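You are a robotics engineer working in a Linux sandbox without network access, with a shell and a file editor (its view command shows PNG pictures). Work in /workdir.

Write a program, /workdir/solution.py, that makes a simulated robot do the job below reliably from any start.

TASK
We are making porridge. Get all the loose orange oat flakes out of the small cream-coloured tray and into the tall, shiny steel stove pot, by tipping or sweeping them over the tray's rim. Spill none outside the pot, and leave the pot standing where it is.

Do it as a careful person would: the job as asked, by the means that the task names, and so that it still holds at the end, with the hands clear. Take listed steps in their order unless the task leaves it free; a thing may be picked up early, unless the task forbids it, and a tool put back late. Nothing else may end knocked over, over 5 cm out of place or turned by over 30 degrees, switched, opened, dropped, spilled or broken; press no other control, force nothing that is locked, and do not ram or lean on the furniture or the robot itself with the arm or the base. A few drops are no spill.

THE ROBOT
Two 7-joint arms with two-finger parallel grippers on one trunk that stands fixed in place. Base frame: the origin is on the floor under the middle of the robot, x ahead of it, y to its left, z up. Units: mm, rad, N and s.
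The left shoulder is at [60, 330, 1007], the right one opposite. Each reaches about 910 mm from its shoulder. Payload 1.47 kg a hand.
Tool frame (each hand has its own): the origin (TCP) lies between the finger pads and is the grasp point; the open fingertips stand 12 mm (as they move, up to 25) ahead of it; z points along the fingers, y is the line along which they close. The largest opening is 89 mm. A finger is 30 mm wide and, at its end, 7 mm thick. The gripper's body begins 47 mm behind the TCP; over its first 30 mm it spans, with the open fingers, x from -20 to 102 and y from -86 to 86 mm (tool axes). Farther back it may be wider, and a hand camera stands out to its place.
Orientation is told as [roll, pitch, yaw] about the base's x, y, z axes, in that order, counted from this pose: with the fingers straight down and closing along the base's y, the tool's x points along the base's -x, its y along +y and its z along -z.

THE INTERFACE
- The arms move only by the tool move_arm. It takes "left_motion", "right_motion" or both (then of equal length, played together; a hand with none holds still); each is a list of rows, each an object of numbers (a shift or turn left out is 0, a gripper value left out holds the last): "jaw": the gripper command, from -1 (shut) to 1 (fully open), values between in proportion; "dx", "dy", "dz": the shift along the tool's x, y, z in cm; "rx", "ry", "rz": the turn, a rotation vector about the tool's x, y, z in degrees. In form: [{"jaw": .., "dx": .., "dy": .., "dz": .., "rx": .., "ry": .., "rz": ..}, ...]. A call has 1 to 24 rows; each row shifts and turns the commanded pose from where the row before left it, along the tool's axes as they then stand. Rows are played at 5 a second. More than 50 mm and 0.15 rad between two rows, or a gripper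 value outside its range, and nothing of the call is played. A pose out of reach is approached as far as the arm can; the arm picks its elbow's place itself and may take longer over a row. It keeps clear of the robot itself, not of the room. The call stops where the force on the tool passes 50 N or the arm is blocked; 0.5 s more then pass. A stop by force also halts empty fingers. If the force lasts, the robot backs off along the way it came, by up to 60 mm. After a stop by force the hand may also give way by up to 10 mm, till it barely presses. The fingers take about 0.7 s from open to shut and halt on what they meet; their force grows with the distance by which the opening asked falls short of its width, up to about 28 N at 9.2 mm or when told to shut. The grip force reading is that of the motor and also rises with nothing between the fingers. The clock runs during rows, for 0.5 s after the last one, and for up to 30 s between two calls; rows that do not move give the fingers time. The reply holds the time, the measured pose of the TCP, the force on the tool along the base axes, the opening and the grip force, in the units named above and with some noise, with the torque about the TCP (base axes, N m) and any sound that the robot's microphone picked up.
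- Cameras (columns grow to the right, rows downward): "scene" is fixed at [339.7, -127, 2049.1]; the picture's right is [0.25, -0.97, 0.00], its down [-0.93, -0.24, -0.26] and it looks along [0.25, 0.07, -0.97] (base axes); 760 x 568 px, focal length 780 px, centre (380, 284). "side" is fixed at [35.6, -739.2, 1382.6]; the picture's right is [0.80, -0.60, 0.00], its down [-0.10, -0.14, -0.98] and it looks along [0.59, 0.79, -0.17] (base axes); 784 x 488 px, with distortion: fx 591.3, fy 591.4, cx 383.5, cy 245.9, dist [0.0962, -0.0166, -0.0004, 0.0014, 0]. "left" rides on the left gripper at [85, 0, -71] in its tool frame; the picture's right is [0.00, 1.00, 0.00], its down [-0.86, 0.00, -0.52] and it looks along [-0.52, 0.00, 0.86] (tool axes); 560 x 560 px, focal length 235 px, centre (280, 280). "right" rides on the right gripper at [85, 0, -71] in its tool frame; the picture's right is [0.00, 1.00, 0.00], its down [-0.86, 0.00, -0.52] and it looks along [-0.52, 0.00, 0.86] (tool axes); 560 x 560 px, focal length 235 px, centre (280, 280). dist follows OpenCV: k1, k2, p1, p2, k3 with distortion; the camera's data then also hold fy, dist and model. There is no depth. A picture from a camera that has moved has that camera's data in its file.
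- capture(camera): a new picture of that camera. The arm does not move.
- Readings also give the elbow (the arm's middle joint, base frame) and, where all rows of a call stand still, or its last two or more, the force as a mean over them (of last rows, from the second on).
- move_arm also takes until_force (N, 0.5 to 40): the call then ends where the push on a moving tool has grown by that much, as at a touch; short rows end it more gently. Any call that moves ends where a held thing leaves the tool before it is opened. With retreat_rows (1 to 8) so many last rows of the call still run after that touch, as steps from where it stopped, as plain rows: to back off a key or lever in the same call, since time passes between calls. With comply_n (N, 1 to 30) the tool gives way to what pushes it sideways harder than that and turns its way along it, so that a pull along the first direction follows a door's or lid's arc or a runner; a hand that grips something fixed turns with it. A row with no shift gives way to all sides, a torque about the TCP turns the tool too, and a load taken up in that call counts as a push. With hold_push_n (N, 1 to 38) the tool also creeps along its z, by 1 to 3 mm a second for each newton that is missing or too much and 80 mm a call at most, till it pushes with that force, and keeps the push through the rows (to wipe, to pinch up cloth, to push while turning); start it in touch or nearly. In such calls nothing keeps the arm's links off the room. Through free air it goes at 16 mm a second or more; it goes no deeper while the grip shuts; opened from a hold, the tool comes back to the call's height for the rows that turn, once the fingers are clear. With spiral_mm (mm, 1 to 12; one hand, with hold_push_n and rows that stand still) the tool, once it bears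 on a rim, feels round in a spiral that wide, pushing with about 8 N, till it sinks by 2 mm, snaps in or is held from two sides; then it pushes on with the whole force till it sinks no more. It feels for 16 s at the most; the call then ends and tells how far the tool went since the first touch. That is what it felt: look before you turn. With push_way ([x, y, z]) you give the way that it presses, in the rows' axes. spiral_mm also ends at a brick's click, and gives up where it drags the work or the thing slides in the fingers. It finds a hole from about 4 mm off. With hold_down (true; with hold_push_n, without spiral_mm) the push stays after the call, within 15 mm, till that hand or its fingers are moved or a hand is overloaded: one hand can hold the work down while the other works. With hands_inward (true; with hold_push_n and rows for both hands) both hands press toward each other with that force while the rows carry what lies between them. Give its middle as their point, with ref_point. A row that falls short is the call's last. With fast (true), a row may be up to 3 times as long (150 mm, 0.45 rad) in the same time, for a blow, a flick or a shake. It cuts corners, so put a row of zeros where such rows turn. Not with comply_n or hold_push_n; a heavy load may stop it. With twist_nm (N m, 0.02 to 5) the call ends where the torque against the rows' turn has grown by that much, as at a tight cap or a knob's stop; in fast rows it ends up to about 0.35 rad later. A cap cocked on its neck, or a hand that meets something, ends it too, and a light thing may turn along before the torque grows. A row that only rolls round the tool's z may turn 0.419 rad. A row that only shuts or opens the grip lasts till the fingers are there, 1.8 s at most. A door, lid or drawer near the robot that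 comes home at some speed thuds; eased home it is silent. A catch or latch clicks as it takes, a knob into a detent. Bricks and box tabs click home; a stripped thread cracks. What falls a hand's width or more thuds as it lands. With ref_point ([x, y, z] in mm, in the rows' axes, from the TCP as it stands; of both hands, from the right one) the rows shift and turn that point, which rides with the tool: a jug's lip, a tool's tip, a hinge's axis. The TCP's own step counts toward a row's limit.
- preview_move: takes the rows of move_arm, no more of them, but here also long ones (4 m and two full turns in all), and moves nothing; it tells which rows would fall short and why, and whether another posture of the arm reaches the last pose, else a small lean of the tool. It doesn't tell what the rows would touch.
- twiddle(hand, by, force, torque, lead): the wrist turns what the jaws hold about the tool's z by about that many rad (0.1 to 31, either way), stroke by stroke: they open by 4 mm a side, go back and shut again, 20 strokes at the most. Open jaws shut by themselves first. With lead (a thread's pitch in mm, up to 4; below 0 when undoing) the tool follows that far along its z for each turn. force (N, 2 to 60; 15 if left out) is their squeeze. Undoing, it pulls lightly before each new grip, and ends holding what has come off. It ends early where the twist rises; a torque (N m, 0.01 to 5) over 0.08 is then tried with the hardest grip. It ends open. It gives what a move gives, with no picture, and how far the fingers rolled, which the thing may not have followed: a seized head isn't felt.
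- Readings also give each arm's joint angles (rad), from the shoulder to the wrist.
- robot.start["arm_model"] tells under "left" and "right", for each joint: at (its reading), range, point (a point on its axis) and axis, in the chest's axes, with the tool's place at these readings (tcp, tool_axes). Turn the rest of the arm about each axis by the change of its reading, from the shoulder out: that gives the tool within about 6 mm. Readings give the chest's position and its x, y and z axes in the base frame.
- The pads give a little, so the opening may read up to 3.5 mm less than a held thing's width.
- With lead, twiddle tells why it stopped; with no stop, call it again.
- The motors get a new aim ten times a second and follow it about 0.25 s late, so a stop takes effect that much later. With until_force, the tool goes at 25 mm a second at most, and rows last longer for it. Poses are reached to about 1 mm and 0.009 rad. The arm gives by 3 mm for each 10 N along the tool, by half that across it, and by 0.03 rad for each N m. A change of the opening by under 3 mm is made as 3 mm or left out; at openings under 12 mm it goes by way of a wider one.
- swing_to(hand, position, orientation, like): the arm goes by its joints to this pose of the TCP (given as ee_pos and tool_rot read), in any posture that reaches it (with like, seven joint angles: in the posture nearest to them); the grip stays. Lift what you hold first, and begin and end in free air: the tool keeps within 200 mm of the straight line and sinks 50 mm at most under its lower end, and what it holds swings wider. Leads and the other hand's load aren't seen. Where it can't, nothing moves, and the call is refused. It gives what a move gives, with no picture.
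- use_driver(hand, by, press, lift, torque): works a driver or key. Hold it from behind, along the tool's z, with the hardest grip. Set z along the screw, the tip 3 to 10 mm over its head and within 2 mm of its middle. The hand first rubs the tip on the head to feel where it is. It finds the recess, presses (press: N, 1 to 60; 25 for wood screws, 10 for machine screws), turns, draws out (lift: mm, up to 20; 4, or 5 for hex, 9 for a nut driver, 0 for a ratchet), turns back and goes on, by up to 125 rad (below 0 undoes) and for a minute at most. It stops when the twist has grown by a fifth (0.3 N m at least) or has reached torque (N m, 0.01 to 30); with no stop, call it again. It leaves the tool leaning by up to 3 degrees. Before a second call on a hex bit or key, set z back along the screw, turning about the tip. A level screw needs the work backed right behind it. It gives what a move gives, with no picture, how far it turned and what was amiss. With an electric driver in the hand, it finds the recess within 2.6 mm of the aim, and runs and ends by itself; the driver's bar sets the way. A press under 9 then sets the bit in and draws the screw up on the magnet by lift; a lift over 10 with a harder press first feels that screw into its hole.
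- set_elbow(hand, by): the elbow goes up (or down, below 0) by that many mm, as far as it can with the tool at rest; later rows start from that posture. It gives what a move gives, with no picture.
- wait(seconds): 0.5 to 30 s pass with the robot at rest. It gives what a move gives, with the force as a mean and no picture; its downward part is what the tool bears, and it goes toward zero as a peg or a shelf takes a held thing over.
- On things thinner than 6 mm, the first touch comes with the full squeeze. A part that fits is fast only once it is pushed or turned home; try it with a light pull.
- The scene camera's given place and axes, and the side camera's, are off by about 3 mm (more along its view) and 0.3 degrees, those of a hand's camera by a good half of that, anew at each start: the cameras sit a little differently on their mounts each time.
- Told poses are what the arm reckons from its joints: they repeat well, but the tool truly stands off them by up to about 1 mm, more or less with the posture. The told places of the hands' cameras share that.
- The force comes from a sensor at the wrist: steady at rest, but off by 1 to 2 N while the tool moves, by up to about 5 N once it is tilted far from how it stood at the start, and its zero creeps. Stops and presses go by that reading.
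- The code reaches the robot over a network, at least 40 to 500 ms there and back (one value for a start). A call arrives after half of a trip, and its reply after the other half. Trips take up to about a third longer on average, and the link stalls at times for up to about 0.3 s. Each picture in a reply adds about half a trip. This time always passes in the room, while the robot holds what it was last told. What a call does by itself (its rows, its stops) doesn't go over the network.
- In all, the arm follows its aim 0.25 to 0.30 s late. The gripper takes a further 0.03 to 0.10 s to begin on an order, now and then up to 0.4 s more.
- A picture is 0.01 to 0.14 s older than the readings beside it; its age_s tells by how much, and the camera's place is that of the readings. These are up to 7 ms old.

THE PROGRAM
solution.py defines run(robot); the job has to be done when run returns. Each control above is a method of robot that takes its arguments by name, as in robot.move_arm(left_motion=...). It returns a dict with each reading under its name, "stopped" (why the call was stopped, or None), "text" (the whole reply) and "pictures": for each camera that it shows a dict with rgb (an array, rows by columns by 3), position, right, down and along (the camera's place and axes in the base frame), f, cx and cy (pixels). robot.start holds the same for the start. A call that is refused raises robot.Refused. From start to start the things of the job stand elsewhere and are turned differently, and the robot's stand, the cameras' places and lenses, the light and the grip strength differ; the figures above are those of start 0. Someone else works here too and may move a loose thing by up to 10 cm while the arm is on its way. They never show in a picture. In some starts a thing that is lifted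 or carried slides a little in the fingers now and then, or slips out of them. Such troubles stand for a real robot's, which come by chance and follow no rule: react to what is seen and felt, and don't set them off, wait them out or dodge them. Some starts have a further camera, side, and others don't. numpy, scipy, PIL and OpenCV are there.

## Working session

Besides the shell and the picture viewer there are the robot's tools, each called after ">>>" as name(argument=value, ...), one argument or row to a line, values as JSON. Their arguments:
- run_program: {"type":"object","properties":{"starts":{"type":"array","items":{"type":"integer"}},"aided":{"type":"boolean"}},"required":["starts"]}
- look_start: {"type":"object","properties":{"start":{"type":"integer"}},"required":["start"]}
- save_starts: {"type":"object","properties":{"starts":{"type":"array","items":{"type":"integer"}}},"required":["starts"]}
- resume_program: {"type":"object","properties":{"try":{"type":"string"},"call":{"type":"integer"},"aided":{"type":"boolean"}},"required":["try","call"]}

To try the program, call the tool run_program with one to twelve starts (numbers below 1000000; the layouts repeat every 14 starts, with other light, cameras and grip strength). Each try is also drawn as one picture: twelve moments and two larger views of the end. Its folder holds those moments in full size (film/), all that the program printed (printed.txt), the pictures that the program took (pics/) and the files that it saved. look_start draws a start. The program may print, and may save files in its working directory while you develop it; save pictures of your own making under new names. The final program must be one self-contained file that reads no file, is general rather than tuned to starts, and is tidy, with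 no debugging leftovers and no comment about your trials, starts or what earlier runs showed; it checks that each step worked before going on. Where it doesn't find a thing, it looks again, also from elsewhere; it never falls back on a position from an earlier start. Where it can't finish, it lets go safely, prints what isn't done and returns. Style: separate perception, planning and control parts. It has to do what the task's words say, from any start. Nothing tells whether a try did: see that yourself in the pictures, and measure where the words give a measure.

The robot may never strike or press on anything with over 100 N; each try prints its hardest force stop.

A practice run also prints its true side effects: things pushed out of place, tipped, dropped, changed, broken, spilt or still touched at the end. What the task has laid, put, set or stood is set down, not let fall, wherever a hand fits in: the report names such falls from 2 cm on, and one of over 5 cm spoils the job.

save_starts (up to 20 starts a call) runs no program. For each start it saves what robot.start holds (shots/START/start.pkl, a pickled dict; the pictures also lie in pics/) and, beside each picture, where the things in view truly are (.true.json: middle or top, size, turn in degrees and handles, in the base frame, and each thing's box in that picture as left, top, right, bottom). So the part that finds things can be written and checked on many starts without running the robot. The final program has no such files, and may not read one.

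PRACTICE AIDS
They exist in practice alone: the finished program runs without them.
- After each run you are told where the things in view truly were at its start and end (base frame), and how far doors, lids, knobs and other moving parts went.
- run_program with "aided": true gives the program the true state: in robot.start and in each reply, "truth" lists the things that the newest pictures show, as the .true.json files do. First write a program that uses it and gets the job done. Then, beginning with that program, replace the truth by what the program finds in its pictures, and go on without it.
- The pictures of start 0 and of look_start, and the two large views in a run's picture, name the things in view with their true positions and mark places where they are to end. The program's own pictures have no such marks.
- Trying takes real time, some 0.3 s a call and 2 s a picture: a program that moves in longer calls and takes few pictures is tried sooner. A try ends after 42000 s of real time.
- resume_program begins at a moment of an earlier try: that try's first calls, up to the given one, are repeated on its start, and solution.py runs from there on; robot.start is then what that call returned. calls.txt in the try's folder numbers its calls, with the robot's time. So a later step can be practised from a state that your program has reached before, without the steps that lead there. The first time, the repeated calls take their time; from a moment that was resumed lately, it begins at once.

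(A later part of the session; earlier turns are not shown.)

```bash
cd /workdir && cat parts/1b_fit.py parts/2_kin.py
```

```text
def nudged(frame, change):
    """The frame, or a stack of them, shifted and turned by (shift, rotation vector) in its own axes."""
    change = np.asarray(change, float)
    return frame @ pose(Rotation.from_rotvec(change[..., 3:]).as_matrix(), change[..., :3])


def tray_silhouette(view, tray):
    """The edge of the tray as this camera sees it: points in the tray's frame and outward normals."""
    points, normals = tray_outline()
    eye = carry(np.linalg.inv(tray), [view.frame[:3, 3]])[0]
    points[((eye - points) * normals).sum(1) > 0.0, 2] = -TRAY_HEIGHT
    return points, normals


def across(view, points, normals):
    """The pixels of these points and the unit steps in the picture that cross their outline outward."""
    pixels = view.project(points)
    tangent = view.project(points + np.cross(*normals)) - pixels
    step = tangent[..., ::-1] * (1.0, -1.0)
    step *= np.sign(((view.project(points + normals[1]) - pixels) * step).sum(-1, keepdims=True))
    return pixels, step / np.maximum(np.linalg.norm(step, axis=-1, keepdims=True), 1e-9)


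def tray_colour(view, tray):
    """The colour of the tray's walls in this picture."""
    pixels = view.project(carry(tray, tray_outline(TRAY_WALL, z=-8.0)[0]))
    colours = view.sample(view.colour, pixels)[view.sees(pixels)]
    if len(colours) < 4:
        return np.full(3, 128.0)
    return np.median(colours[colours[:, 1] >= np.median(colours[:, 1])], axis=0)


def edge_strength(view, pixels, steps, reach, cream):
    """How sharply the colour changes across these pixels, where it leads away from the tray's."""
    inner, outer = (view.sample(view.colour, pixels + side * reach * steps) / cream.astype(np.float32) for side in (-1, 1))
    leaving = np.linalg.norm(outer - 1.0, axis=-1) - np.linalg.norm(inner - 1.0, axis=-1)
    return np.linalg.norm(outer - inner, axis=-1) * np.clip(1.0 + 8.0 * leaving, 0.0, 1.0)


def best_offsets(response):
    """Where each row of a response peaks, counted from its middle, and how high."""
    middle = response.shape[1] // 2
    rows = np.arange(len(response))
    at = np.argmax(response[:, 1:-1] * (1.0 - 0.25 * np.linspace(-1.0, 1.0, 2 * middle - 1) ** 2), 1) + 1
    before, top, after = response[rows, at - 1], response[rows, at], response[rows, at + 1]
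    fine = np.clip(0.5 * (after - before) / np.maximum(2.0 * top - before - after, 1e-6), -0.5, 0.5)
    return at - middle + fine, np.where((top >= before) & (top >= after), top, 0.0)


def search_tray(view, candidates):
    """Of a stack of poses, the one whose outline lies best on the edges in the picture."""
    middle = candidates[len(candidates) // 2]
    points, normals = (part[::2] for part in tray_silhouette(view, middle))
    _, steps = across(view, carry(middle, points), (middle[:3, 2], normals @ middle[:3, :3].T))
    pixels = view.project(carry(candidates, points))
    seen = view.sees(pixels)
    strength = edge_strength(view, pixels, steps, 2.0, tray_colour(view, middle))
    return candidates[np.argmax((strength / (strength + 0.3) * seen).sum(1) / (seen.sum(1) + 8.0))]


def fit_tray(view, guess, pivot, spread):
    """Fit the tray's outline; spread is how far it may shift along and turn about the pivot's axes.

    Gives the pose and the share of the outline in view that lies on an edge.
    """
    points, normals = tray_silhouette(view, guess)
    about = np.linalg.inv(pivot) @ guess
    cream = tray_colour(view, guess)
    change, support = np.zeros(6), 0.0
    for reach in (9, 5, 3):
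        tray = nudged(pivot, change) @ about
        pixels, steps = across(view, carry(tray, points), (tray[:3, 2], normals @ tray[:3, :3].T))
        line = pixels[:, None] + np.arange(-reach, reach + 1.0)[:, None] * steps[:, None]
        offsets, strength = best_offsets(edge_strength(view, line, steps[:, None], 1.0, cream))
        seen = view.sees(line).all(1)
        if seen.sum() < 25:
            return guess, 0.0
        weight = seen * np.clip(strength / 0.25, 0.0, 1.0)

        def misses(trial):
            return ((view.project(carry(nudged(pivot, trial) @ about, points)) - pixels) * steps).sum(1) - offsets

        change = optimize.least_squares(lambda trial: np.r_[soften(misses(trial)) * weight, trial / spread],
                                        change, x_scale=spread).x
        support = ((np.abs(misses(change)) < 1.2) & (strength > 0.06))[seen].mean()
    return nudged(pivot, change) @ about, support


def soften(misses):
    """Residuals in pixels, bent so that the far ones count for little."""
    return np.sign(misses) * np.sqrt(np.log1p((misses / 0.7) ** 2))


def locate_standing_tray(view, guess):
    """The standing tray's pose near a guess that may be two centimetres off, or None."""
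    shifts, turns = np.arange(-21.0, 21.1, 1.5), np.radians(np.arange(-6.0, 6.1, 1.5))
    changes = [(x, y, 0.0, 0.0, 0.0, angle) for x, y, angle in product(shifts, shifts, turns)]
    rough = search_tray(view, nudged(guess, changes))
    tray, support = fit_tray(view, rough, rough, np.array([5.0, 5.0, 3.0, 0.003, 0.003, 0.05]))
    DEBUG.update(support=round(support, 2), z=round(tray[2, 3] - 939, 1))  # DEBUG
    ray = tray[:3, 3] - view.frame[:3, 3]
    place = tray[:3, 3] + ray * (guess[2, 3] - tray[2, 3]) / ray[2]
    return standing_tray(*place[:2], heading_of(tray)) if support > 0.72 else None


def find_tray(view, allowed):
    """The pose of the tray where it stands among the allowed cells, or None."""
    guess = tray_guess(view, allowed)
    return None if guess is None else locate_standing_tray(view, guess)


def locate_held_tray(view, in_hand):
    """The held tray's pose in the tool's frame, near a guess that is a few mm off, or None."""
    tray, support = fit_tray(view, view.tool @ in_hand, view.tool, np.array([2.0, 1.0, 2.0, 0.01, 0.02, 0.01]))
    DEBUG.update(support=round(support, 2))  # DEBUG
    return np.linalg.inv(view.tool) @ tray if support > 0.6 else None


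def follow_slide(view, in_hand):
    """The held tray's pose in the tool's frame: as before, unless it has plainly slid between the pads."""
    unmoved = fit_tray(view, view.tool @ in_hand, view.tool, np.array([0.05, 0.05, 0.05, 3e-4, 3e-4, 3e-4]))[1]
    DEBUG.update(support=[round(unmoved, 2)])  # DEBUG
    if unmoved > 0.8:
        return in_hand
    shifts, turns = np.arange(-20.0, 20.1, 2.0), np.radians(np.arange(-24.0, 24.1, 1.5))
    slides = [(x, 0.0, z, 0.0, angle, 0.0) for x, z, angle in product(shifts, shifts, turns)]
    guesses = (view.tool @ in_hand, search_tray(view, nudged(view.tool, slides) @ in_hand))
    fits = [fit_tray(view, guess, view.tool, np.array([2.0, 0.05, 2.0, 3e-4, 0.02, 3e-4])) for guess in guesses]
    tray, support = max(fits, key=lambda fit: fit[1])
    DEBUG["support"] += [round(fit[1], 2) for fit in fits]  # DEBUG
    return np.linalg.inv(view.tool) @ tray if support > max(0.6, unmoved + 0.15) else in_hand


def find_flakes(view, tray):
    """Where flakes lie on the tray's floor, in its frame: a point for each square mm of them."""
    inner = TRAY_HALF - TRAY_WALL - 1.0
    x, y = np.meshgrid(np.arange(-inner[0], inner[0]), np.arange(-inner[1], inner[1]))
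    opening = np.dstack([x, y, 0.0 * x])
    pixels = view.project(carry(tray, opening))
    tint = np.log(np.maximum(view.sample(view.colour, pixels), 1.0) / tray_colour(view, tray))
    orange = ndimage.binary_opening((tint[..., 0] - tint[..., 2] > 0.4) & view.sees(pixels), np.ones((3, 3)))
    DEBUG.update(tint=round(float(np.sort((tint[..., 0] - tint[..., 2])[view.sees(pixels)])[-15]), 2))  # DEBUG
    eye = carry(np.linalg.inv(tray), [view.frame[:3, 3]])[0]
    return (eye + (opening[orange] - eye) * (1.0 + (TRAY_HEIGHT - 7.0) / eye[2]))[:, :2]


def trace_rim(view, guess):
    """Fit the pot's rim near a guess that is a few mm off; gives the mouth's middle and how many points agree."""
    angles = np.linspace(0.0, 2.0 * np.pi, 120, endpoint=False)
    normals = np.c_[np.cos(angles), np.sin(angles), 0.0 * angles]
    pot, radius, eye = np.array(guess, float), POT_MOUTH, view.frame[:3, 3]
    for reach in (9, 5, 3):
        pixels, steps = across(view, pot + radius * normals, (UP, normals))
        line = pixels[:, None] + np.arange(-reach, reach + 1.0)[:, None] * steps[:, None]
        top, inner, outer = (view.sample(view.shade, line + side * steps[:, None]) for side in (0.0, -3.0, 3.0))
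        offsets, strength = best_offsets(np.minimum(top - inner, top - outer) + 0.1 * (2.0 * top - inner - outer))
        seen = view.sees(line).all(1)
        found = seen & (strength > 0.08)
        if found.sum() < 30:
            return pot, 0
        flat = (pixels + offsets[:, None] * steps - view.centre)[found] / view.focal
        rays = np.c_[flat, np.ones(len(flat))] @ view.frame[:3, :3].T
        points = eye[:2] + rays[:, :2] * (pot[2] - eye[2]) / rays[:, 2:]
        fit = optimize.least_squares(
            lambda p: np.r_[soften(np.linalg.norm(points - p[:2], axis=1) - p[2]), p[2] - POT_MOUTH],
            np.r_[pot[:2], radius]).x
        pot[:2], radius = fit[:2], fit[2]
    agreeing = np.sum(np.abs(np.linalg.norm(points - pot[:2], axis=1) - radius) < 1.0)
    DEBUG.setdefault("rim", []).append((int(agreeing), int(seen.sum()), round(float(radius), 1), (pot - DEBUG.get("pot", 0))[:2].round(1).tolist()))  # DEBUG
    return pot, agreeing if agreeing > 0.5 * seen.sum() and abs(radius - POT_MOUTH) < 3.0 else 0


def find_pot(view, hob, allowed):
    """The middle of the pot's mouth among the allowed cells, or None."""
    DEBUG["rim"] = []  # DEBUG
    fits = [trace_rim(view, guess) for guess in pot_guesses(view, hob, allowed)]
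    pot, agreeing = max(fits, key=lambda fit: fit[1], default=(None, 0))
    return pot if agreeing >= 32 else None


# ======================================================================================
# Planning
# ======================================================================================

class Arm:
    """The kinematics of one arm, for many postures at a time."""

    def __init__(self, start, hand):
        self.hand = hand
        model = start["arm_model"][hand]
        chest = pose(np.array(start["chest axes"]).T, start["chest position"])
        axes = np.array(model["axis"]) @ chest[:3, :3].T
        tool_axes = Rotation.from_matrix(np.array(model["tool_axes"]).T).as_matrix()
        self.axes = axes / np.linalg.norm(axes, axis=1, keepdims=True)
        self.points = carry(chest, model["point"])
        self.tool = chest @ pose(tool_axes, model["tcp"])
        self.zero = np.array(model["at"])
        self.low, self.high = np.array(model["range"]).T
        self.shoulder = self.points[1]

    def forward(self, q):
        """The tool's poses, and a point on each joint's axis and that axis, for postures (n, 7)."""
        rotation, shift = np.tile(np.eye(3), (len(q), 1, 1)), np.zeros((len(q), 3))
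        points, axes = [], []
        for i in range(7):
            points.append(rotation @ self.points[i] + shift)
            axes.append(rotation @ self.axes[i])
            rotation = rotation @ turn(self.axes[i], q[:, i] - self.zero[i])
            shift = points[-1] - rotation @ self.points[i]
        return pose(rotation, shift) @ self.tool, np.stack(points, 1), np.stack(axes, 1)

    def follow(self, q, target, rounds=4):
        """Move postures by the least joint motion to the targets; also gives what is missed, in mm."""
        lever = 250.0
        for remaining in range(rounds, -1, -1):
            tool, points, axes = self.forward(q)
            twist = rotvec(target[..., :3, :3] @ np.swapaxes(tool[:, :3, :3], 1, 2))
            error = np.c_[(target[..., :3, 3] - tool[:, :3, 3]) / lever, twist]
            if not remaining:
                return q, np.linalg.norm(error, axis=1) * lever, points
            rows = np.concatenate([np.cross(axes, tool[:, None, :3, 3] - points) / lever, axes], 2)
            normal = np.swapaxes(rows, 1, 2) @ rows + 0.003 * np.eye(6)
            step = (rows @ np.linalg.solve(normal, error[..., None]))[..., 0]
            step /= np.maximum(1.0, np.abs(step).max(1, keepdims=True) / 0.5)
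            q = np.clip(q + step, self.low, self.high)

    def slack(self, q):
        """How far the nearest joint is from its limit, a stretched elbow counting as one."""
        return np.minimum(np.minimum(q - self.low, self.high - q).min(1), q[:, 3] - 0.55)
```

```bash
cd /workdir && cat parts/3_plan.py
```

```text
# Balls (x, y, z, radius) round the hand, in the tool's frame.
HAND_BALLS = np.array([
    (0, 0, 0, 16), (0, 45, -50, 22), (0, -45, -50, 22), (0, 25, -80, 33), (0, -25, -80, 33),
    (0, 15, -120, 40), (0, -15, -120, 40), (0, 0, -165, 42), (0, 0, -210, 42), (0, 0, -250, 46),
    (-42, 0, -102, 26), (92, 0, -83, 25), (58, 0, -110, 14),
], float)
TRAY_POINTS = np.vstack([tray_outline(spacing=40.0, z=z)[0][::2] for z in (0.0, -TRAY_HEIGHT)])
WRIST = np.array([(0.0, 0.0, -247.0)])
EASY_REACH = 670.0
FULL_REACH = 720.0

FINGER_TIP = 25.0
FINGER_HALF = 16.0
HOVER = 45.0
SKIM = 12.0
STAGING_COST = 2.5

# The flakes lie still up to the aiming tilt, and stay in the tray well beyond the dipping tilt.
AIM_TILT, DIP_TILT, CENTRED_TILT, FULL_TILT = np.radians([35.0, 55.0, 70.0, 135.0])


@dataclass(frozen=True)
class Room:
    """What the arm has to keep clear of."""
    hob: np.ndarray
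    pot: np.ndarray

    @property
    def carry_height(self):
        """The height of the tray's rim at which it passes well over the pot."""
        return self.pot[2] + TRAY_HEIGHT + 35.0

    def fixture_distance(self, points):
        local = points[..., None, :] - self.hob
        outside = np.maximum(FIXTURES[:, 0] - local, local - FIXTURES[:, 1])
        inside = np.minimum(outside.max(-1), 0.0)
        return (np.linalg.norm(np.maximum(outside, 0.0), axis=-1) + inside).min(-1)

    def pot_distance(self, points):
        """The distance to the pot, with its handle taken to point any way."""
        out = np.linalg.norm(points[..., :2] - self.pot[:2], axis=-1)[..., None] - (POT_MOUTH + 3.0, POT_HANDLE)
        over = points[..., 2:] - self.pot[2] + (0.0, HANDLE_DROP)
        return (np.hypot(np.maximum(out, 0.0), np.maximum(over, 0.0)) + np.minimum(np.maximum(out, over), 0.0)).min(-1)

    def pot_gap(self, trays):
        return self.pot_distance(carry(trays, TRAY_POINTS)).min(-1)

    def clearance(self, tool, joints):
        """The least gap between the room and the hand or forearm, for each of many postures."""
        share = np.array([0.0, 0.25, 0.5, 0.75, 1.0])[:, None]
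        forearm = joints[:, None, 4] * (1.0 - share) + joints[:, None, 3] * share
        centres = np.concatenate([carry(tool, HAND_BALLS[:, :3]), forearm], 1)
        radii = np.r_[HAND_BALLS[:, 3], 70.0, 75.0, 70.0, 65.0, 80.0]
        gaps = np.minimum.reduce([self.fixture_distance(centres), self.pot_distance(centres), centres[..., 2] - WORKTOP_Z])
        return (gaps - radii).min(1)


@dataclass(frozen=True)
class Grasp:
    """A pinch on one wall: its outward normal, the way the fingers point along it, their lean and depth."""
    normal: np.ndarray
    ahead: np.ndarray
    lean: float
    depth: float

    @property
    def tool(self):
        """The tool's pose in the tray's frame."""
        sin, cos = np.sin(self.lean), np.cos(self.lean)
        x, z = cos * self.ahead + sin * UP, sin * self.ahead - cos * UP
        across, along = np.abs(self.normal[:2]) @ TRAY_HALF, np.abs(self.ahead[:2]) @ TRAY_HALF
        from_end = 40.0
        place = (self.normal * (across - TRAY_WALL / 2.0) - self.ahead * (along - from_end)
                 + UP * (FINGER_TIP * cos + FINGER_HALF * sin - self.depth))
        return pose(np.c_[x, np.cross(z, x), z], place)


@dataclass(frozen=True)
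class Pour:
    """A way to tip the tray over one corner.

    heading is the way that corner points in the room at the aiming tilt, and swing is how far
    the tray turns about the pot's axis from there till full tilt.
    """
    corner: np.ndarray
    heading: float = 0.0
    swing: float = 0.0

    @property
    def lip(self):
        """The point of the rim that the flakes run over, in the tray's frame."""
        return np.r_[self.corner * (TRAY_HALF - TRAY_WALL - 0.5), 0.0]

    def profile(self, tilts):
        """The tray's poses about the pot's mouth, for a heading of zero: over it, then as deep in as is safe."""
        leeway = 7.0
        rotation = turn((0, 1, 0), tilts) @ turn(UP, -np.arctan2(self.corner[1], self.corner[0]))
        ahead = np.interp(np.degrees(tilts), [60.0, 90.0, 140.0], [6.0, 4.0, -10.0])
        shell = np.vstack([tray_outline(spacing=2.0, z=z)[0] for z in np.linspace(0.0, -TRAY_HEIGHT, 8)])
        points = carry(pose(rotation, np.c_[ahead, 0.0 * ahead, 0.0 * ahead]), shell - self.lip)
        inward = np.maximum(POT_MOUTH - np.linalg.norm(points[..., :2], axis=-1), 0.0)
        needed = np.sqrt(np.maximum(leeway ** 2 - inward ** 2, 0.0)) - points[..., 2]
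        dipped = np.where(inward < leeway, needed, -np.inf).max(1)
        clear = np.interp(tilts, [AIM_TILT, DIP_TILT], [25.0, 15.0]) - points[..., 2].min(1)
        height = dipped + (clear - dipped) * np.interp(np.degrees(tilts), [55, 78, 120, 150], [1.0, 0.0, 0.0, 1.0])
        return pose(rotation, np.c_[ahead, 0.0 * ahead, height] - rotation @ self.lip)

    def headings(self, tilts):
        return self.heading + self.swing * np.clip((tilts - AIM_TILT) / (FULL_TILT - AIM_TILT), 0.0, 1.0)

    def poses(self, pot, tilts):
        """The tray's poses in the room at these tilts."""
        return pose(turn(UP, self.headings(tilts)), pot) @ self.profile(tilts)


@dataclass(frozen=True)
class Plan:
    """One hand takes the tray, turning by roll about the upright on its way, and pours or moves it to a goal."""
    hand: str
    grasp: Grasp
    roll: float
    cost: float
    pour: Pour = None
    goal: np.ndarray = None


def tool_heading(tool):
    """Where the line along which the fingers close points, seen from above."""
    return np.arctan2(tool[..., 1, 1], tool[..., 0, 1])


def spin_between(start, goal, near=0.0):
    """The turn about the upright from one pose of the tool to another, the way round that is nearest to near."""
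    return near + wrap(tool_heading(goal) - tool_heading(start) - near)


def blend(start, goal, spin, count):
    """Poses after start up to goal, (count, ..., 4, 4), that turn by spin about the upright on the way."""
    start, goal = np.broadcast_arrays(start, goal)
    rest = rotvec(goal[..., :3, :3] @ np.swapaxes(turn(UP, spin) @ start[..., :3, :3], -1, -2))
    return np.array([
        pose(Rotation.from_rotvec(rest * s).as_matrix() @ turn(UP, spin * s) @ start[..., :3, :3],
             start[..., :3, 3] * (1.0 - s) + goal[..., :3, 3] * s)
        for s in np.arange(1, count + 1) / count])


def drawn_in(arm, tools, share=1.0):
    """Poses in free air, drawn level toward the shoulder by this share of what it takes to reach them with ease."""
    wrist = carry(tools, WRIST)[..., 0, :] - arm.shoulder
    allowed = np.sqrt(np.maximum(EASY_REACH ** 2 - wrist[..., 2] ** 2, 200.0 ** 2))
    excess = np.maximum(1.0 - allowed / np.linalg.norm(wrist[..., :2], axis=-1), 0.0) * share
    return shifted(tools, -excess[..., None] * wrist * (1.0, 1.0, 0.0))


def lift_path(arm, room, held):
    """The tool's way from its hold on the standing tray up to above the pot's height."""
    hover = shifted(held, UP * HOVER)
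    raised = drawn_in(arm, shifted(held, UP * (room.carry_height - WORKTOP_Z - TRAY_HEIGHT)))
    return [hover, *blend(hover, raised, 0.0, 3)]


def skim_path(tray, goal):
    """The tray's way from one place on the worktop to another, just above it."""
    return shifted(blend(tray, goal, wrap(heading_of(goal) - heading_of(tray)), 8), UP * SKIM)


def pour_path(arm, trays, tilts, grip):
    """The tool's poses for these poses of the tray, (..., tilts, 4, 4), with the tool at grip in the tray's frame."""
    return drawn_in(arm, trays @ grip, np.interp(tilts, [DIP_TILT, CENTRED_TILT], [1.0, 0.0]))


def crossing(arm, start, goal, spin):
    """The way through free air between two poses."""
    path = blend(start, goal, spin, 10)
    path[:-1] = drawn_in(arm, path[:-1])
    return path


class Trial:
    """Follows many paths of one arm at once and keeps the worst that each has met."""

    def __init__(self, arm, room, postures):
        self.arm, self.room, self.q = arm, room, postures
        self.slack = np.full(len(postures), np.inf)
        self.clearance = np.full(len(postures), np.inf)
        self.missed = np.zeros(len(postures))

    def follow(self, path, grip=None):
        for target in path:
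            target = np.broadcast_to(target, (len(self.q), 4, 4))
            self.q, missed, joints = self.arm.follow(self.q, target, 3)
            self.slack = np.minimum(self.slack, self.arm.slack(self.q))
            self.missed = np.maximum(self.missed, missed)
            if self.room is not None:
                self.clearance = np.minimum(self.clearance, self.room.clearance(target, joints))
            if grip is not None:
                tray = carry(target @ np.linalg.inv(grip), TRAY_POINTS)
                self.clearance = np.minimum(self.clearance, self.room.fixture_distance(tray).min(1))
        return self

    def pick(self, index):
        chosen = Trial(self.arm, self.room, self.q[index])
        chosen.slack, chosen.clearance, chosen.missed = self.slack[index], self.clearance[index], self.missed[index]
        return chosen

    @property
    def cost(self):
        cost = (8.0 * np.maximum(0.45 - self.slack, 0.0) ** 2 / 0.45 ** 2
                + 6.0 * np.maximum(22.0 - self.clearance, 0.0) ** 2 / 22.0 ** 2)
        return np.where((self.missed < 6.0) & (self.clearance > 2.0) & (self.slack > 0.03), cost, np.inf)


def free_way(arm, posture, goal):
    """The way to a pose high over the worktop, turning whichever way round suits the joints, and its cost."""
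    tool = arm.forward(posture[None])[0][0]
    spin = spin_between(tool, goal)
    spins = np.array([spin, spin - np.copysign(2.0 * np.pi, spin)])
    paths = crossing(arm, np.stack([tool, tool]), goal, spins)
    costs = Trial(arm, None, np.tile(posture, (2, 1))).follow(paths).cost + 0.3 * np.abs(spins)
    return paths[:, np.argmin(costs)], costs.min()


def parking_way(arm, posture):
    """The way to a rest beside the trunk, with the hand's camera turned toward the hob as far as the wrist likes."""
    side = np.sign(arm.shoulder[1])
    ways = []
    for away in np.radians([0, 30, -30, 60, -60, 90, -90]):
        goal = pose(turn(UP, away - 0.7 * side) @ FINGERS_DOWN, arm.shoulder + (280.0, 130.0 * side, 300.0))
        path, cost = free_way(arm, posture, goal)
        ways.append((cost + 0.6 * abs(away), path))
    return min(ways, key=lambda way: way[0])[1]


def lookout_way(arm, posture):
    """The way to a place in front of the hob from which the hand's camera overlooks it."""
    side = np.sign(arm.shoulder[1])
    goal = pose(turn((0, 1, 0), -0.35) @ FINGERS_DOWN, (440.0, 130.0 * side, 1300.0))
    return free_way(arm, posture, goal)[0]


def landing_place(arm, posture, room, wanted, grip):
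    """The place nearest to the wanted one where the hand, now high, can set the tray down."""
    offsets = sorted(product(np.arange(-90.0, 91.0, 15.0), repeat=2), key=lambda offset: np.hypot(*offset))
    places = standing_tray(*(wanted[:2, 3] + offsets).T, np.full(len(offsets), heading_of(wanted)))
    way_up = lift_path(arm, room, places @ grip)
    trial = Trial(arm, None, np.tile(posture, (len(places), 1))).follow(free_way(arm, posture, way_up[-1][0])[0])
    trial.room = room
    trial.follow([*way_up[::-1], places @ grip], grip)
    usable = np.isfinite(trial.cost) & (room.pot_gap(places) > -8.0) & (places[:, 0, 3] > room.hob[0] + 15.0)
    return places[np.argmax(usable)]


def grasp_options(flake_end):
    for normal, side, lean in product([(1, 0, 0), (-1, 0, 0), (0, 1, 0), (0, -1, 0)], (1, -1), (25, 40, 48, 55)):
        grasp = Grasp(np.array(normal, float), side * np.cross(UP, normal), np.radians(lean), 24.0)
        yield replace(grasp, depth=21.0) if grasp.tool[0, 3] * flake_end > 0.0 else grasp


def preference(grasp, corner, flake_end):
    """The cost of what makes a pour less sure, whatever the arm's posture."""
    short_wall = abs(grasp.normal[0]) > 0.5
    beside_grip = corner @ grasp.normal[:2] > 0.0
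    far_slide = corner[0] != flake_end
    grip_in_flakes = grasp.tool[0, 3] * flake_end > 0.0
    if short_wall and beside_grip:
        return np.inf
    return 1.5 * short_wall + 0.7 * far_slide + 0.5 * grip_in_flakes + 2.0 * (beside_grip and grip_in_flakes)


def plan_pours(trial, tool, grasp, grip, flake_end):
    """The pours, with their spins and costs, for a hand that holds the tray high where the trial's one path ends."""
    arm, room = trial.arm, trial.room
    tilts = np.r_[AIM_TILT, DIP_TILT, np.linspace(CENTRED_TILT, FULL_TILT, 6)]
    for side in (1.0, -1.0):
        corner = (grasp.ahead + side * grasp.normal)[:2]
        doubt = preference(grasp, corner, flake_end)
        pours = [Pour(corner, *np.radians(turns)) for turns in product(range(-180, 180, 12), range(-75, 76, 25))]
        trays = pose(turn(UP, [pour.headings(tilts) for pour in pours]), room.pot) @ Pour(corner).profile(tilts)
        paths = pour_path(arm, trays, tilts, grip)
        stretch = np.linalg.norm(carry(paths, WRIST)[..., 0, :] - arm.shoulder, axis=-1).max(1)
        near = np.flatnonzero(stretch < FULL_REACH)
        if np.isfinite(doubt) and len(near):
            paths = np.swapaxes(paths[near], 0, 1)
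            spins = spin_between(tool, paths[0])
            branches = trial.pick(np.zeros(len(near), int)).follow(crossing(arm, tool, paths[0], spins), grip)
            costs = branches.follow(paths[1:], grip).cost
            for k in np.flatnonzero(np.isfinite(costs)):
                pour = pours[near[k]]
                yield costs[k] + doubt + 0.3 * abs(spins[k]) + 0.4 * abs(pour.swing), pour


def cheapest(plans):
    return min(plans, key=lambda plan: plan.cost, default=None)


class Planner:
    """Finds ways to move and to empty the tray, from the arms' present postures."""

    def __init__(self, arms, postures, room, flake_end):
        self.arms, self.postures, self.room, self.flake_end = arms, postures, room, flake_end

    def holds(self, arm, tray):
        """The grasps that this arm can take on the standing tray, each with its roll and its trial so far."""
        posture = self.postures[arm.hand]
        tool = arm.forward(posture[None])[0][0]
        grasps = list(grasp_options(self.flake_end)) * 2
        held = tray @ np.array([grasp.tool for grasp in grasps])
        roll = spin_between(tool, held)
        roll[len(roll) // 2:] -= 2.0 * np.pi * np.sign(roll[len(roll) // 2:])
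        way_up = lift_path(arm, self.room, held)
        trial = Trial(arm, self.room, np.tile(posture, (len(grasps), 1)))
        trial.follow(crossing(arm, tool, way_up[-1], roll)).follow([*way_up[::-1], held])
        return [(grasps[k], roll[k], trial.pick([k])) for k in np.flatnonzero(np.isfinite(trial.cost))]

    def pouring(self, tray):
        """The best plan to pour from where the tray stands, or None."""
        plans = []
        for arm in self.arms.values() if self.room.pot_gap(tray) > 0.0 else ():
            for grasp, roll, trial in self.holds(arm, tray):
                way_up = lift_path(arm, self.room, tray @ grasp.tool)
                for cost, pour in plan_pours(trial.follow(way_up), way_up[-1], grasp, grasp.tool, self.flake_end):
                    plans.append(Plan(arm.hand, grasp, roll, cost + 0.1 * abs(roll), pour=pour))
        return cheapest(plans)

    def transfers(self, tray, goals):
        """For each of these places that the tray can be moved to, low over the worktop, the best plan to do so."""
        spins = wrap(heading_of(goals) - heading_of(tray))
        trays = skim_path(tray, goals)
        at_ends = np.minimum(self.room.pot_gap(goals), self.room.pot_gap(tray))
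        passes = self.room.pot_gap(trays).min(0) > np.minimum(at_ends - 5.0, 10.0)
        plans = [[] for _ in goals]
        for arm in self.arms.values():
            for grasp, roll, trial in self.holds(arm, tray):
                held = goals @ grasp.tool
                branches = trial.pick(np.zeros(len(goals), int)).follow(trays @ grasp.tool, grasp.tool)
                costs = branches.follow([held, *lift_path(arm, self.room, held)]).cost + 0.3 * np.abs(spins)
                for k in np.flatnonzero(np.isfinite(costs) & passes):
                    plans[k].append(Plan(arm.hand, grasp, roll, costs[k] + 0.1 * abs(roll), goal=goals[k]))
        return [cheapest(options) for options in plans if options]

    def staging(self, tray):
        """The best plan to move the tray to where it is easy to pour from, with both steps' cost, or None."""
        goals = []
        for arm, x, y, flip in product(self.arms.values(), (90.0, 140.0), np.arange(-220.0, 221.0, 40.0), (0.0, np.pi)):
            place = self.room.hob[:2] + (x, y)
            away = place - arm.shoulder[:2]
            goal = standing_tray(*place, np.arctan2(away[1], away[0]) + flip)
            if self.room.pot_gap(goal) > 35.0 and np.linalg.norm(away) < 830.0 and self.reaches_pot(arm):
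                goals.append(goal)
        moves = sorted(self.transfers(tray, np.array(goals)), key=lambda plan: plan.cost) if goals else []
        plans = []
        for move in moves[:6]:
            pouring = self.pouring(move.goal)
            if pouring is not None:
                plans.append(replace(move, cost=move.cost + pouring.cost))
        return cheapest(plans)

    def reaches_pot(self, arm):
        """Whether this arm is about as near to the pot as the nearer of the two."""
        distances = {hand: np.linalg.norm(self.room.pot - other.shoulder) for hand, other in self.arms.items()}
        return distances[arm.hand] < min(distances.values()) + 30.0

    def next_step(self, tray):
        """Pour at once where that is easy enough, else move the tray first; None if neither can be done."""
        plans = [self.pouring(tray)]
        if plans[0] is None or plans[0].cost > STAGING_COST + 1.5:
            staging = self.staging(tray)
            plans.append(staging and replace(staging, cost=staging.cost + STAGING_COST))
        return cheapest(plan for plan in plans if plan is not None)
```

```bash
cd /workdir && cat parts/4_ctl.py parts/5_main.py
```

```text
# ======================================================================================
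# Control
# ======================================================================================

MAX_ROWS = 24
MAX_OPENING = 89.0

# The longest shift and turn of one row.
BRISK = (40.0, 0.12)
STEADY = (20.0, 0.07)
GENTLE = (5.0, 0.03)
SLOW = (5.0, 0.02)
TRICKLE = (3.0, 0.012)


def tool_of(readings, hand):
    rotation = Rotation.from_euler("xyz", readings[hand + "_tool_rot"]).as_matrix()
    return pose(rotation @ FINGERS_DOWN, readings[hand + "_ee_pos"])


def row_between(a, b):
    step = np.linalg.inv(a) @ b
    values = np.r_[step[:3, 3] / 10.0, np.degrees(rotvec(step[:3, :3]))]
    return dict(zip(("dx", "dy", "dz", "rx", "ry", "rz"), values.tolist()))


def pace(path, speed):
    """Cut a path into calls: lists of poses, one a row, that start and end softly."""
    effort = np.array([max(np.divide(gap(a, b), speed)) for a, b in zip(path, path[1:])])
    marks = np.r_[0.0, np.cumsum(effort + 1e-9)]
    count = int(np.ceil(marks[-1] / (MAX_ROWS - 3)))
    rows = min(MAX_ROWS, int(np.ceil(marks[-1] / count)) + 2)
    ramp = np.minimum(1.0, np.minimum(np.arange(rows), np.arange(rows)[::-1]) / 3.0 + 1.0 / 3.0)
    calls = []
    for call in range(count):
        poses = []
        for mark in (call + np.cumsum(ramp) / ramp.sum()) * marks[-1] / count:
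            k = min(np.searchsorted(marks, mark), len(effort))
            share = (mark - marks[k - 1]) / (marks[k] - marks[k - 1])
            a, b = path[k - 1], path[k]
            part = Rotation.from_rotvec(share * rotvec(a[:3, :3].T @ b[:3, :3])).as_matrix()
            poses.append(pose(a[:3, :3] @ part, a[:3, 3] + share * (b[:3, 3] - a[:3, 3])))
        calls.append(poses)
    return calls


class Upset(Exception):
    """Something is not as planned: the robot has to step back, look again and plan anew."""


class Unfinished(Exception):
    """The job cannot be carried on."""


class Body:
    """The robot's controls in terms of poses and views, and its newest readings."""

    def __init__(self, robot):
        self.robot = robot
        self.readings = robot.start
        self.mounts = {hand: np.linalg.inv(self.tool(hand)) @ camera_frame(robot.start["pictures"][hand]) for hand in HANDS}
        self.mount_errors = {hand: np.zeros(3) for hand in HANDS}

    def tool(self, hand):
        return tool_of(self.readings, hand)

    def posture(self, hand):
        return np.array(self.readings[hand + "_joint angles"])

    def opening(self, hand):
        return self.readings[hand + "_gripper_width"]

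    def view(self, camera):
        """A new view; that of a hand's camera knows where its tool is and leaves out the fingers."""
        view = View(self.robot.capture(camera=camera)["pictures"][camera])
        if camera in HANDS:
            view.tool = view.frame @ np.linalg.inv(self.mounts[camera])
            view.frame = view.frame @ pose(None, self.mount_errors[camera])
            for shape in hand_shapes(self.opening(camera)):
                view.hide(carry(view.tool, shape))
        return view

    def play(self, hand, rows, **options):
        self.readings = self.robot.move_arm(**{hand + "_motion": rows}, **options)
        r = self.readings  # DEBUG
        print("   ", r["t"], hand[0], len(rows), r[hand + "_ee_pos"], r[hand + "_joint angles"], r[hand + "_contact_force"], r[hand + "_gripper_width"], r[hand + "_finger_force"], r["stopped"] or "", *[l for l in r["text"].splitlines() if "ound" in l or "hort" in l])  # DEBUG
        return self.readings["stopped"]

    def try_move(self, hand, path, speed, **options):
        """Lead the tool through these poses; gives why it didn't get there, or None."""
        for poses in pace([self.tool(hand), *path], speed):
            rows = [row_between(a, b) for a, b in zip([self.tool(hand)] + poses, poses)]
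            stopped = self.play(hand, rows, **options)
            if stopped:
                return stopped
        distance, angle = gap(self.tool(hand), path[-1])
        return "the arm fell short" if distance > 6.0 or angle > 0.05 else None

    def move(self, hand, path, speed, **options):
        trouble = self.try_move(hand, path, speed, **options)
        if trouble:
            raise Upset(trouble)

    def set_jaws(self, hand, opening):
        self.play(hand, [{"jaw": 2.0 * opening / MAX_OPENING - 1.0}, {}, {}])


APPROACH_OPENING = 28.0
FLAKE_AREA = 15
POUR_STAGES = np.radians([55.0, 70.0, 80.0, 92.0, 104.0, 118.0])
UTMOST_TILTS = np.radians([155.0, 150.0, 145.0, 140.0])


def tray_shift(a, b):
    """How far any corner of the tray lies from where it does in the other pose."""
    corners = box_corners(*np.outer(TRAY_HALF, (-1, 1)), (0.0,))
    return np.linalg.norm(carry(a, corners) - carry(b, corners), axis=1).max()


def turned_like(tray, other):
    """Of the two frames that fit the tray, the one whose x points the way of the other's."""
    return tray if tray[:3, 0] @ other[:3, 0] > 0.0 else tray @ pose(turn(UP, np.pi))


class Handling:
    """One hand takes the tray, pours from it or moves it, and sets it down."""

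    def __init__(self, job, plan):
        self.job, self.body, self.plan = job, job.body, plan
        self.hand, self.arm = plan.hand, job.arms[plan.hand]
        self.grip = plan.grasp.tool

    @property
    def tool(self):
        return self.body.tool(self.hand)

    @property
    def posture(self):
        return self.body.posture(self.hand)

    @property
    def holding(self):
        return TRAY_WALL - 2.2 < self.body.opening(self.hand) < APPROACH_OPENING / 2.0

    def move(self, path, speed, **options):
        self.body.move(self.hand, path, speed, **options)

    def carry_out(self):
        self.approach()
        try:
            self.take()
            if self.plan.pour is None:
                self.skim(self.plan.goal)
            else:
                self.empty()
        finally:
            self.let_go()

    def approach(self):
        """Bring the open fingers high over the tray, and see that it and the pot are still in place."""
        self.body.set_jaws(self.hand, APPROACH_OPENING)
        raised = lift_path(self.arm, self.job.room, self.job.tray @ self.grip)[-1]
        self.move(crossing(self.arm, self.tool, raised, spin_between(self.tool, raised, self.plan.roll)), BRISK)
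        view = self.body.view(self.hand)
        self.confirm_tray(view, 28.0)
        view.hide_tray(self.job.tray)
        self.job.confirm_pot(view)

    def confirm_tray(self, view, tolerance):
        tray = locate_standing_tray(view, self.job.tray)
        print("tray", None if tray is None else (tray[:2, 3].round(1), np.degrees(heading_of(tray)).round(1)), DEBUG["support"], DEBUG["z"])  # DEBUG
        if tray is None or tray_shift(tray, self.job.tray) > tolerance:
            raise Upset("the tray is not where it was")
        self.job.tray = tray

    def take(self):
        """Lower the fingers astride the wall, shut them, and lift the tray just clear."""
        self.move(lift_path(self.arm, self.job.room, self.job.tray @ self.grip)[::-1], STEADY)
        self.confirm_tray(self.body.view(self.hand), 12.0)
        held = self.job.tray @ self.grip
        self.move([shifted(held, UP * (HOVER - 10.0)), held], GENTLE, until_force=6.0)
        self.body.set_jaws(self.hand, 0.0)
        if not self.holding:
            raise Upset("the fingers missed the tray's wall")
        self.calibrate()
        self.job.note_home(self.tool @ np.linalg.inv(self.grip))
        self.move([shifted(self.tool, UP * SKIM)], GENTLE)
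        self.check_grip()

    def calibrate(self):
        """The tray stands level with its wall between the pads: what the camera sees otherwise is its own error."""
        view = self.body.view(self.hand)
        in_hand = locate_held_tray(view, np.linalg.inv(self.grip))
        if in_hand is None:
            raise Upset("the tray is not seen between the fingers")
        tray, closing = view.tool @ in_hand, view.tool[:3, 1]
        error = UP * (WORKTOP_Z + TRAY_HEIGHT - tray[2, 3]) - closing * (in_hand @ self.grip)[1, 3]
        print("calibrate", error.round(1), DEBUG["support"], (in_hand @ self.grip)[:3, 3].round(1), np.degrees(rotvec((in_hand @ self.grip)[:3, :3])).round(1))  # DEBUG
        if np.linalg.norm(error) > 10.0:
            raise Upset("the tray does not sit in the fingers as it should")
        self.body.mount_errors[self.hand] += view.frame[:3, :3].T @ error
        standing = standing_tray(*(tray[:3, 3] + error)[:2], heading_of(view.tool @ np.linalg.inv(self.grip)))
        self.grip = np.linalg.inv(standing) @ view.tool

    def check_grip(self):
        """See that the tray is still held, and follow it where it has slid; gives the view."""
        if not self.holding:
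            raise Upset("the tray has left the fingers")
        view = self.body.view(self.hand)
        in_hand = follow_slide(view, np.linalg.inv(self.grip))
        print("grip", *DEBUG["support"], tray_shift(in_hand, np.linalg.inv(self.grip)).round(1), (in_hand @ self.grip)[:3, 3].round(1), np.degrees(rotvec((in_hand @ self.grip)[:3, :3])).round(1))  # DEBUG
        self.grip = np.linalg.inv(in_hand)
        return view

    def skim(self, goal):
        """Carry the tray just above the worktop to over the goal."""
        tray = shifted(self.tool @ np.linalg.inv(self.grip), -UP * SKIM)
        self.move(skim_path(tray, goal) @ self.grip, (12.0, 0.06))
        self.check_grip()

    def empty(self):
        """Carry the tray to the pot, tip it till no flake is left in it, and bring it back over its place."""
        self.move(lift_path(self.arm, self.job.room, shifted(self.tool, -UP * SKIM)), STEADY)
        self.check_grip()
        pour = self.aim()
        for _ in range(3):
            self.tip(pour)
            view = self.check_grip()
            left = len(find_flakes(view, view.tool @ np.linalg.inv(self.grip)))
            print("flakes left", left, DEBUG["tint"])  # DEBUG
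            if left < FLAKE_AREA:
                break

    def aim(self):
        """Bring the tray over the pot at the aiming tilt, following the pot if it has moved; gives the pour."""
        for _ in range(4):
            trial = Trial(self.arm, self.job.room, self.posture[None])
            pours = plan_pours(trial, self.tool, self.plan.grasp, self.grip, self.job.flake_end)
            cost, pour = min(pours, key=lambda option: option[0], default=(np.inf, None))
            print("pour", round(cost, 2), pour)  # DEBUG
            if pour is None:
                raise Upset("the pot cannot be reached with this grasp")
            goal = self.pour_path(pour, [AIM_TILT])[0]
            self.move(crossing(self.arm, self.tool, goal, spin_between(self.tool, goal)), STEADY)
            planned = self.job.room.pot
            if not self.sight_pot():
                self.peek(pour)
            if np.linalg.norm(self.job.room.pot - planned) < 20.0:
                return pour
        raise Upset("the pot keeps moving")

    def sight_pot(self):
        """Check the grip and measure the pot in the same picture; tells whether the pot was seen."""
        view = self.check_grip()
        view.hide_tray(view.tool @ np.linalg.inv(self.grip))
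        pot = find_pot(view, self.job.room.hob, cells_near(self.job.room.pot, 130.0))
        print("pot", None if pot is None else pot.round(1), DEBUG["rim"])  # DEBUG
        if pot is not None:
            self.job.room = replace(self.job.room, pot=pot)
        return pot is not None

    def peek(self, pour):
        """Hold the tray aside where it hides the pot from the camera."""
        start = self.tool
        for way, distance in ((np.pi, 50.0), (np.pi / 2.0, 70.0), (-np.pi / 2.0, 70.0)):
            aside = distance * np.array([np.cos(pour.heading + way), np.sin(pour.heading + way), 0.2])
            self.move([drawn_in(self.arm, shifted(start, aside))], STEADY)
            if self.sight_pot():
                return
        raise Upset("the pot is not seen from the hand")

    def pour_path(self, pour, tilts):
        tilts = np.asarray(tilts)
        return pour_path(self.arm, pour.poses(self.job.room.pot, tilts), tilts, self.grip)

    def tip(self, pour):
        """Tip the tray in stages, looking between them, and come back to the aiming tilt."""
        start, tilt = self.job.room.pot, AIM_TILT
        trail = [self.pour_path(pour, [tilt])[0]]
        try:
            self.move(trail, GENTLE)
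            for goal in (*POUR_STAGES, self.utmost_tilt(pour)):
                path = self.pour_path(pour, np.linspace(tilt, goal, 7))[1:]
                trail += list(path)
                self.move(path, TRICKLE if CENTRED_TILT < goal < FULL_TILT else SLOW, until_force=6.0)
                tilt = goal
                print("tilt", np.degrees(tilt).round())  # DEBUG
                if tilt < np.pi / 2.0:
                    self.sight_pot()
                else:
                    self.check_grip()
                if np.linalg.norm(self.job.room.pot - start) > 20.0:
                    raise Upset("the pot has moved")
        finally:
            nearest = np.argmin([gap(self.tool, step)[1] for step in trail])
            self.body.try_move(self.hand, shifted(np.array(trail[nearest::-1]), UP * 8.0), STEADY)

    def utmost_tilt(self, pour):
        """The greatest tilt that the arm can go on to."""
        for utmost in UTMOST_TILTS:
            path = self.pour_path(pour, np.linspace(AIM_TILT, utmost, 12))
            if np.isfinite(Trial(self.arm, self.job.room, self.posture[None]).follow(path, self.grip).cost[0]):
                return utmost
        return FULL_TILT

    def let_go(self):
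        """Set the tray down if it is held, open the fingers and take the hand straight up."""
        room = self.job.room
        if self.holding:
            tray = self.tool @ np.linalg.inv(self.grip)
            if tray[2, 3] > WORKTOP_Z + TRAY_HEIGHT + HOVER:
                tray = landing_place(self.arm, self.posture, room, self.job.tray, self.grip)
                way_up = lift_path(self.arm, room, tray @ self.grip)
                self.body.try_move(self.hand, free_way(self.arm, self.posture, way_up[-1])[0], STEADY)
                self.body.try_move(self.hand, way_up[::-1], STEADY)
                self.check_grip()
            self.job.tray = standing_tray(*tray[:2, 3], heading_of(tray))
            held = self.job.tray @ self.grip
            self.body.try_move(self.hand, [shifted(held, UP * SKIM)], GENTLE, until_force=4.0)
            self.body.try_move(self.hand, [shifted(held, -UP * 8.0)], TRICKLE, until_force=3.0)
        self.body.set_jaws(self.hand, APPROACH_OPENING)
        rise = max(room.carry_height - self.tool[2, 3], 10.0)
        way_up = [shifted(self.tool, UP * min(rise, HOVER)), drawn_in(self.arm, shifted(self.tool, UP * rise))]
        self.body.try_move(self.hand, way_up, STEADY)


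class Job:
    """Looks at the room, takes the next step, and looks again until the job is done."""

    def __init__(self, robot):
        self.body = Body(robot)
        self.arms = {hand: Arm(robot.start, hand) for hand in HANDS}
        self.parked = set()
        self.room = self.tray = self.home = None
        self.flake_end, self.emptied = 0.0, False

    def do(self):
        for _ in range(10):
            self.survey()
            plan = self.next_step()
            print("plan", *(() if plan is None else (plan.hand, plan.grasp.normal, plan.grasp.ahead, np.degrees([plan.grasp.lean, plan.roll]).round(), round(plan.cost, 2), plan.pour or plan.goal[:2, 3])))  # DEBUG
            if plan is None:
                return
            self.park(*(hand for hand in HANDS if hand != plan.hand))
            self.parked.discard(plan.hand)
            try:
                Handling(self, plan).carry_out()
            except Upset as upset:
                print(f"Looking again: {upset}.")
            self.park(plan.hand)
        raise Unfinished("it went wrong too often")

    def park(self, *hands):
        for hand in hands:
            if hand not in self.parked:
                self.body.try_move(hand, parking_way(self.arms[hand], self.body.posture(hand)), BRISK)
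                self.parked.add(hand)

    def views(self):
        """Views of the hob from ever more places."""
        for camera in ("scene", *HANDS):
            yield self.body.view(camera)
        for hand in HANDS:
            self.park(*HANDS)
            yield self.body.view("scene")
            self.parked.discard(hand)
            self.body.try_move(hand, lookout_way(self.arms[hand], self.body.posture(hand)), BRISK)
            view = self.body.view(hand)
            self.park(hand)
            yield view

    def survey(self):
        """Find the hob, the pot, the tray and the flakes in it."""
        hob = self.room and self.room.hob
        tray = pot = None
        views, waiting = [], []
        for view in self.views():
            views.append(view)
            waiting.append(view)
            hob = find_hob(views) if hob is None else hob
            while hob is not None and waiting:
                view = waiting.pop(0)
                if tray is None:
                    tray = find_tray(view, open_cells(hob))
                    if tray is not None:
                        tray = tray if self.tray is None else turned_like(tray, self.tray)
                        flakes = find_flakes(view, tray)
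                pot = find_pot(view, hob, open_cells(hob)) if pot is None else pot
            if tray is not None and pot is not None:
                self.room, self.tray = Room(hob, pot), tray
                self.emptied = len(flakes) < FLAKE_AREA
                self.flake_end = 0.0 if self.emptied else np.sign(flakes[:, 0].mean())
                print("survey", hob, pot.round(1), tray[:2, 3].round(1), np.degrees(heading_of(tray)).round(1), len(flakes), self.flake_end, DEBUG["tint"])  # DEBUG
                return
        raise Unfinished(f"the {'hob' if hob is None else 'tray' if tray is None else 'pot'} was not found")

    def confirm_pot(self, view):
        """Make sure that the pot is not seen elsewhere, in this view or the scene camera's."""
        for view in (view, None):
            view = view or self.body.view("scene")
            pot = find_pot(view, self.room.hob, cells_near(self.room.pot, 130.0))
            print("confirm pot", None if pot is None else pot.round(1), DEBUG["rim"])  # DEBUG
            if pot is not None and np.linalg.norm(pot - self.room.pot) > 25.0:
                raise Upset("the pot is not where it was")
            if pot is not None:
                return

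    def note_home(self, tray):
        """The tray belongs where it is first taken up."""
        if self.home is None:
            self.home = standing_tray(*tray[:2, 3], heading_of(tray))

    def next_step(self):
        """The plan for what is to be done next, or None when all is done."""
        planner = Planner(self.arms, {hand: self.body.posture(hand) for hand in HANDS}, self.room, self.flake_end)
        if not self.emptied:
            plan = planner.next_step(self.tray)
            if plan is None:
                raise Unfinished("no way was found to tip the tray into the pot")
            return plan
        if self.home is None or tray_shift(self.tray, self.home) < 35.0:
            return None
        plan = cheapest(planner.transfers(self.tray, self.home[None]))
        if plan is None:
            raise Unfinished("no way was found to put the tray back")
        return plan


def run(robot):
    job = Job(robot)
    try:
        job.do()
    except (Unfinished, robot.Refused) as trouble:
        left = "the tray is not back in its place" if job.emptied else "the flakes are not all in the pot"
        print(f"Not done: {left}, as {trouble}.")
    else:
        print("Done: the tray is empty and back in its place.")
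```

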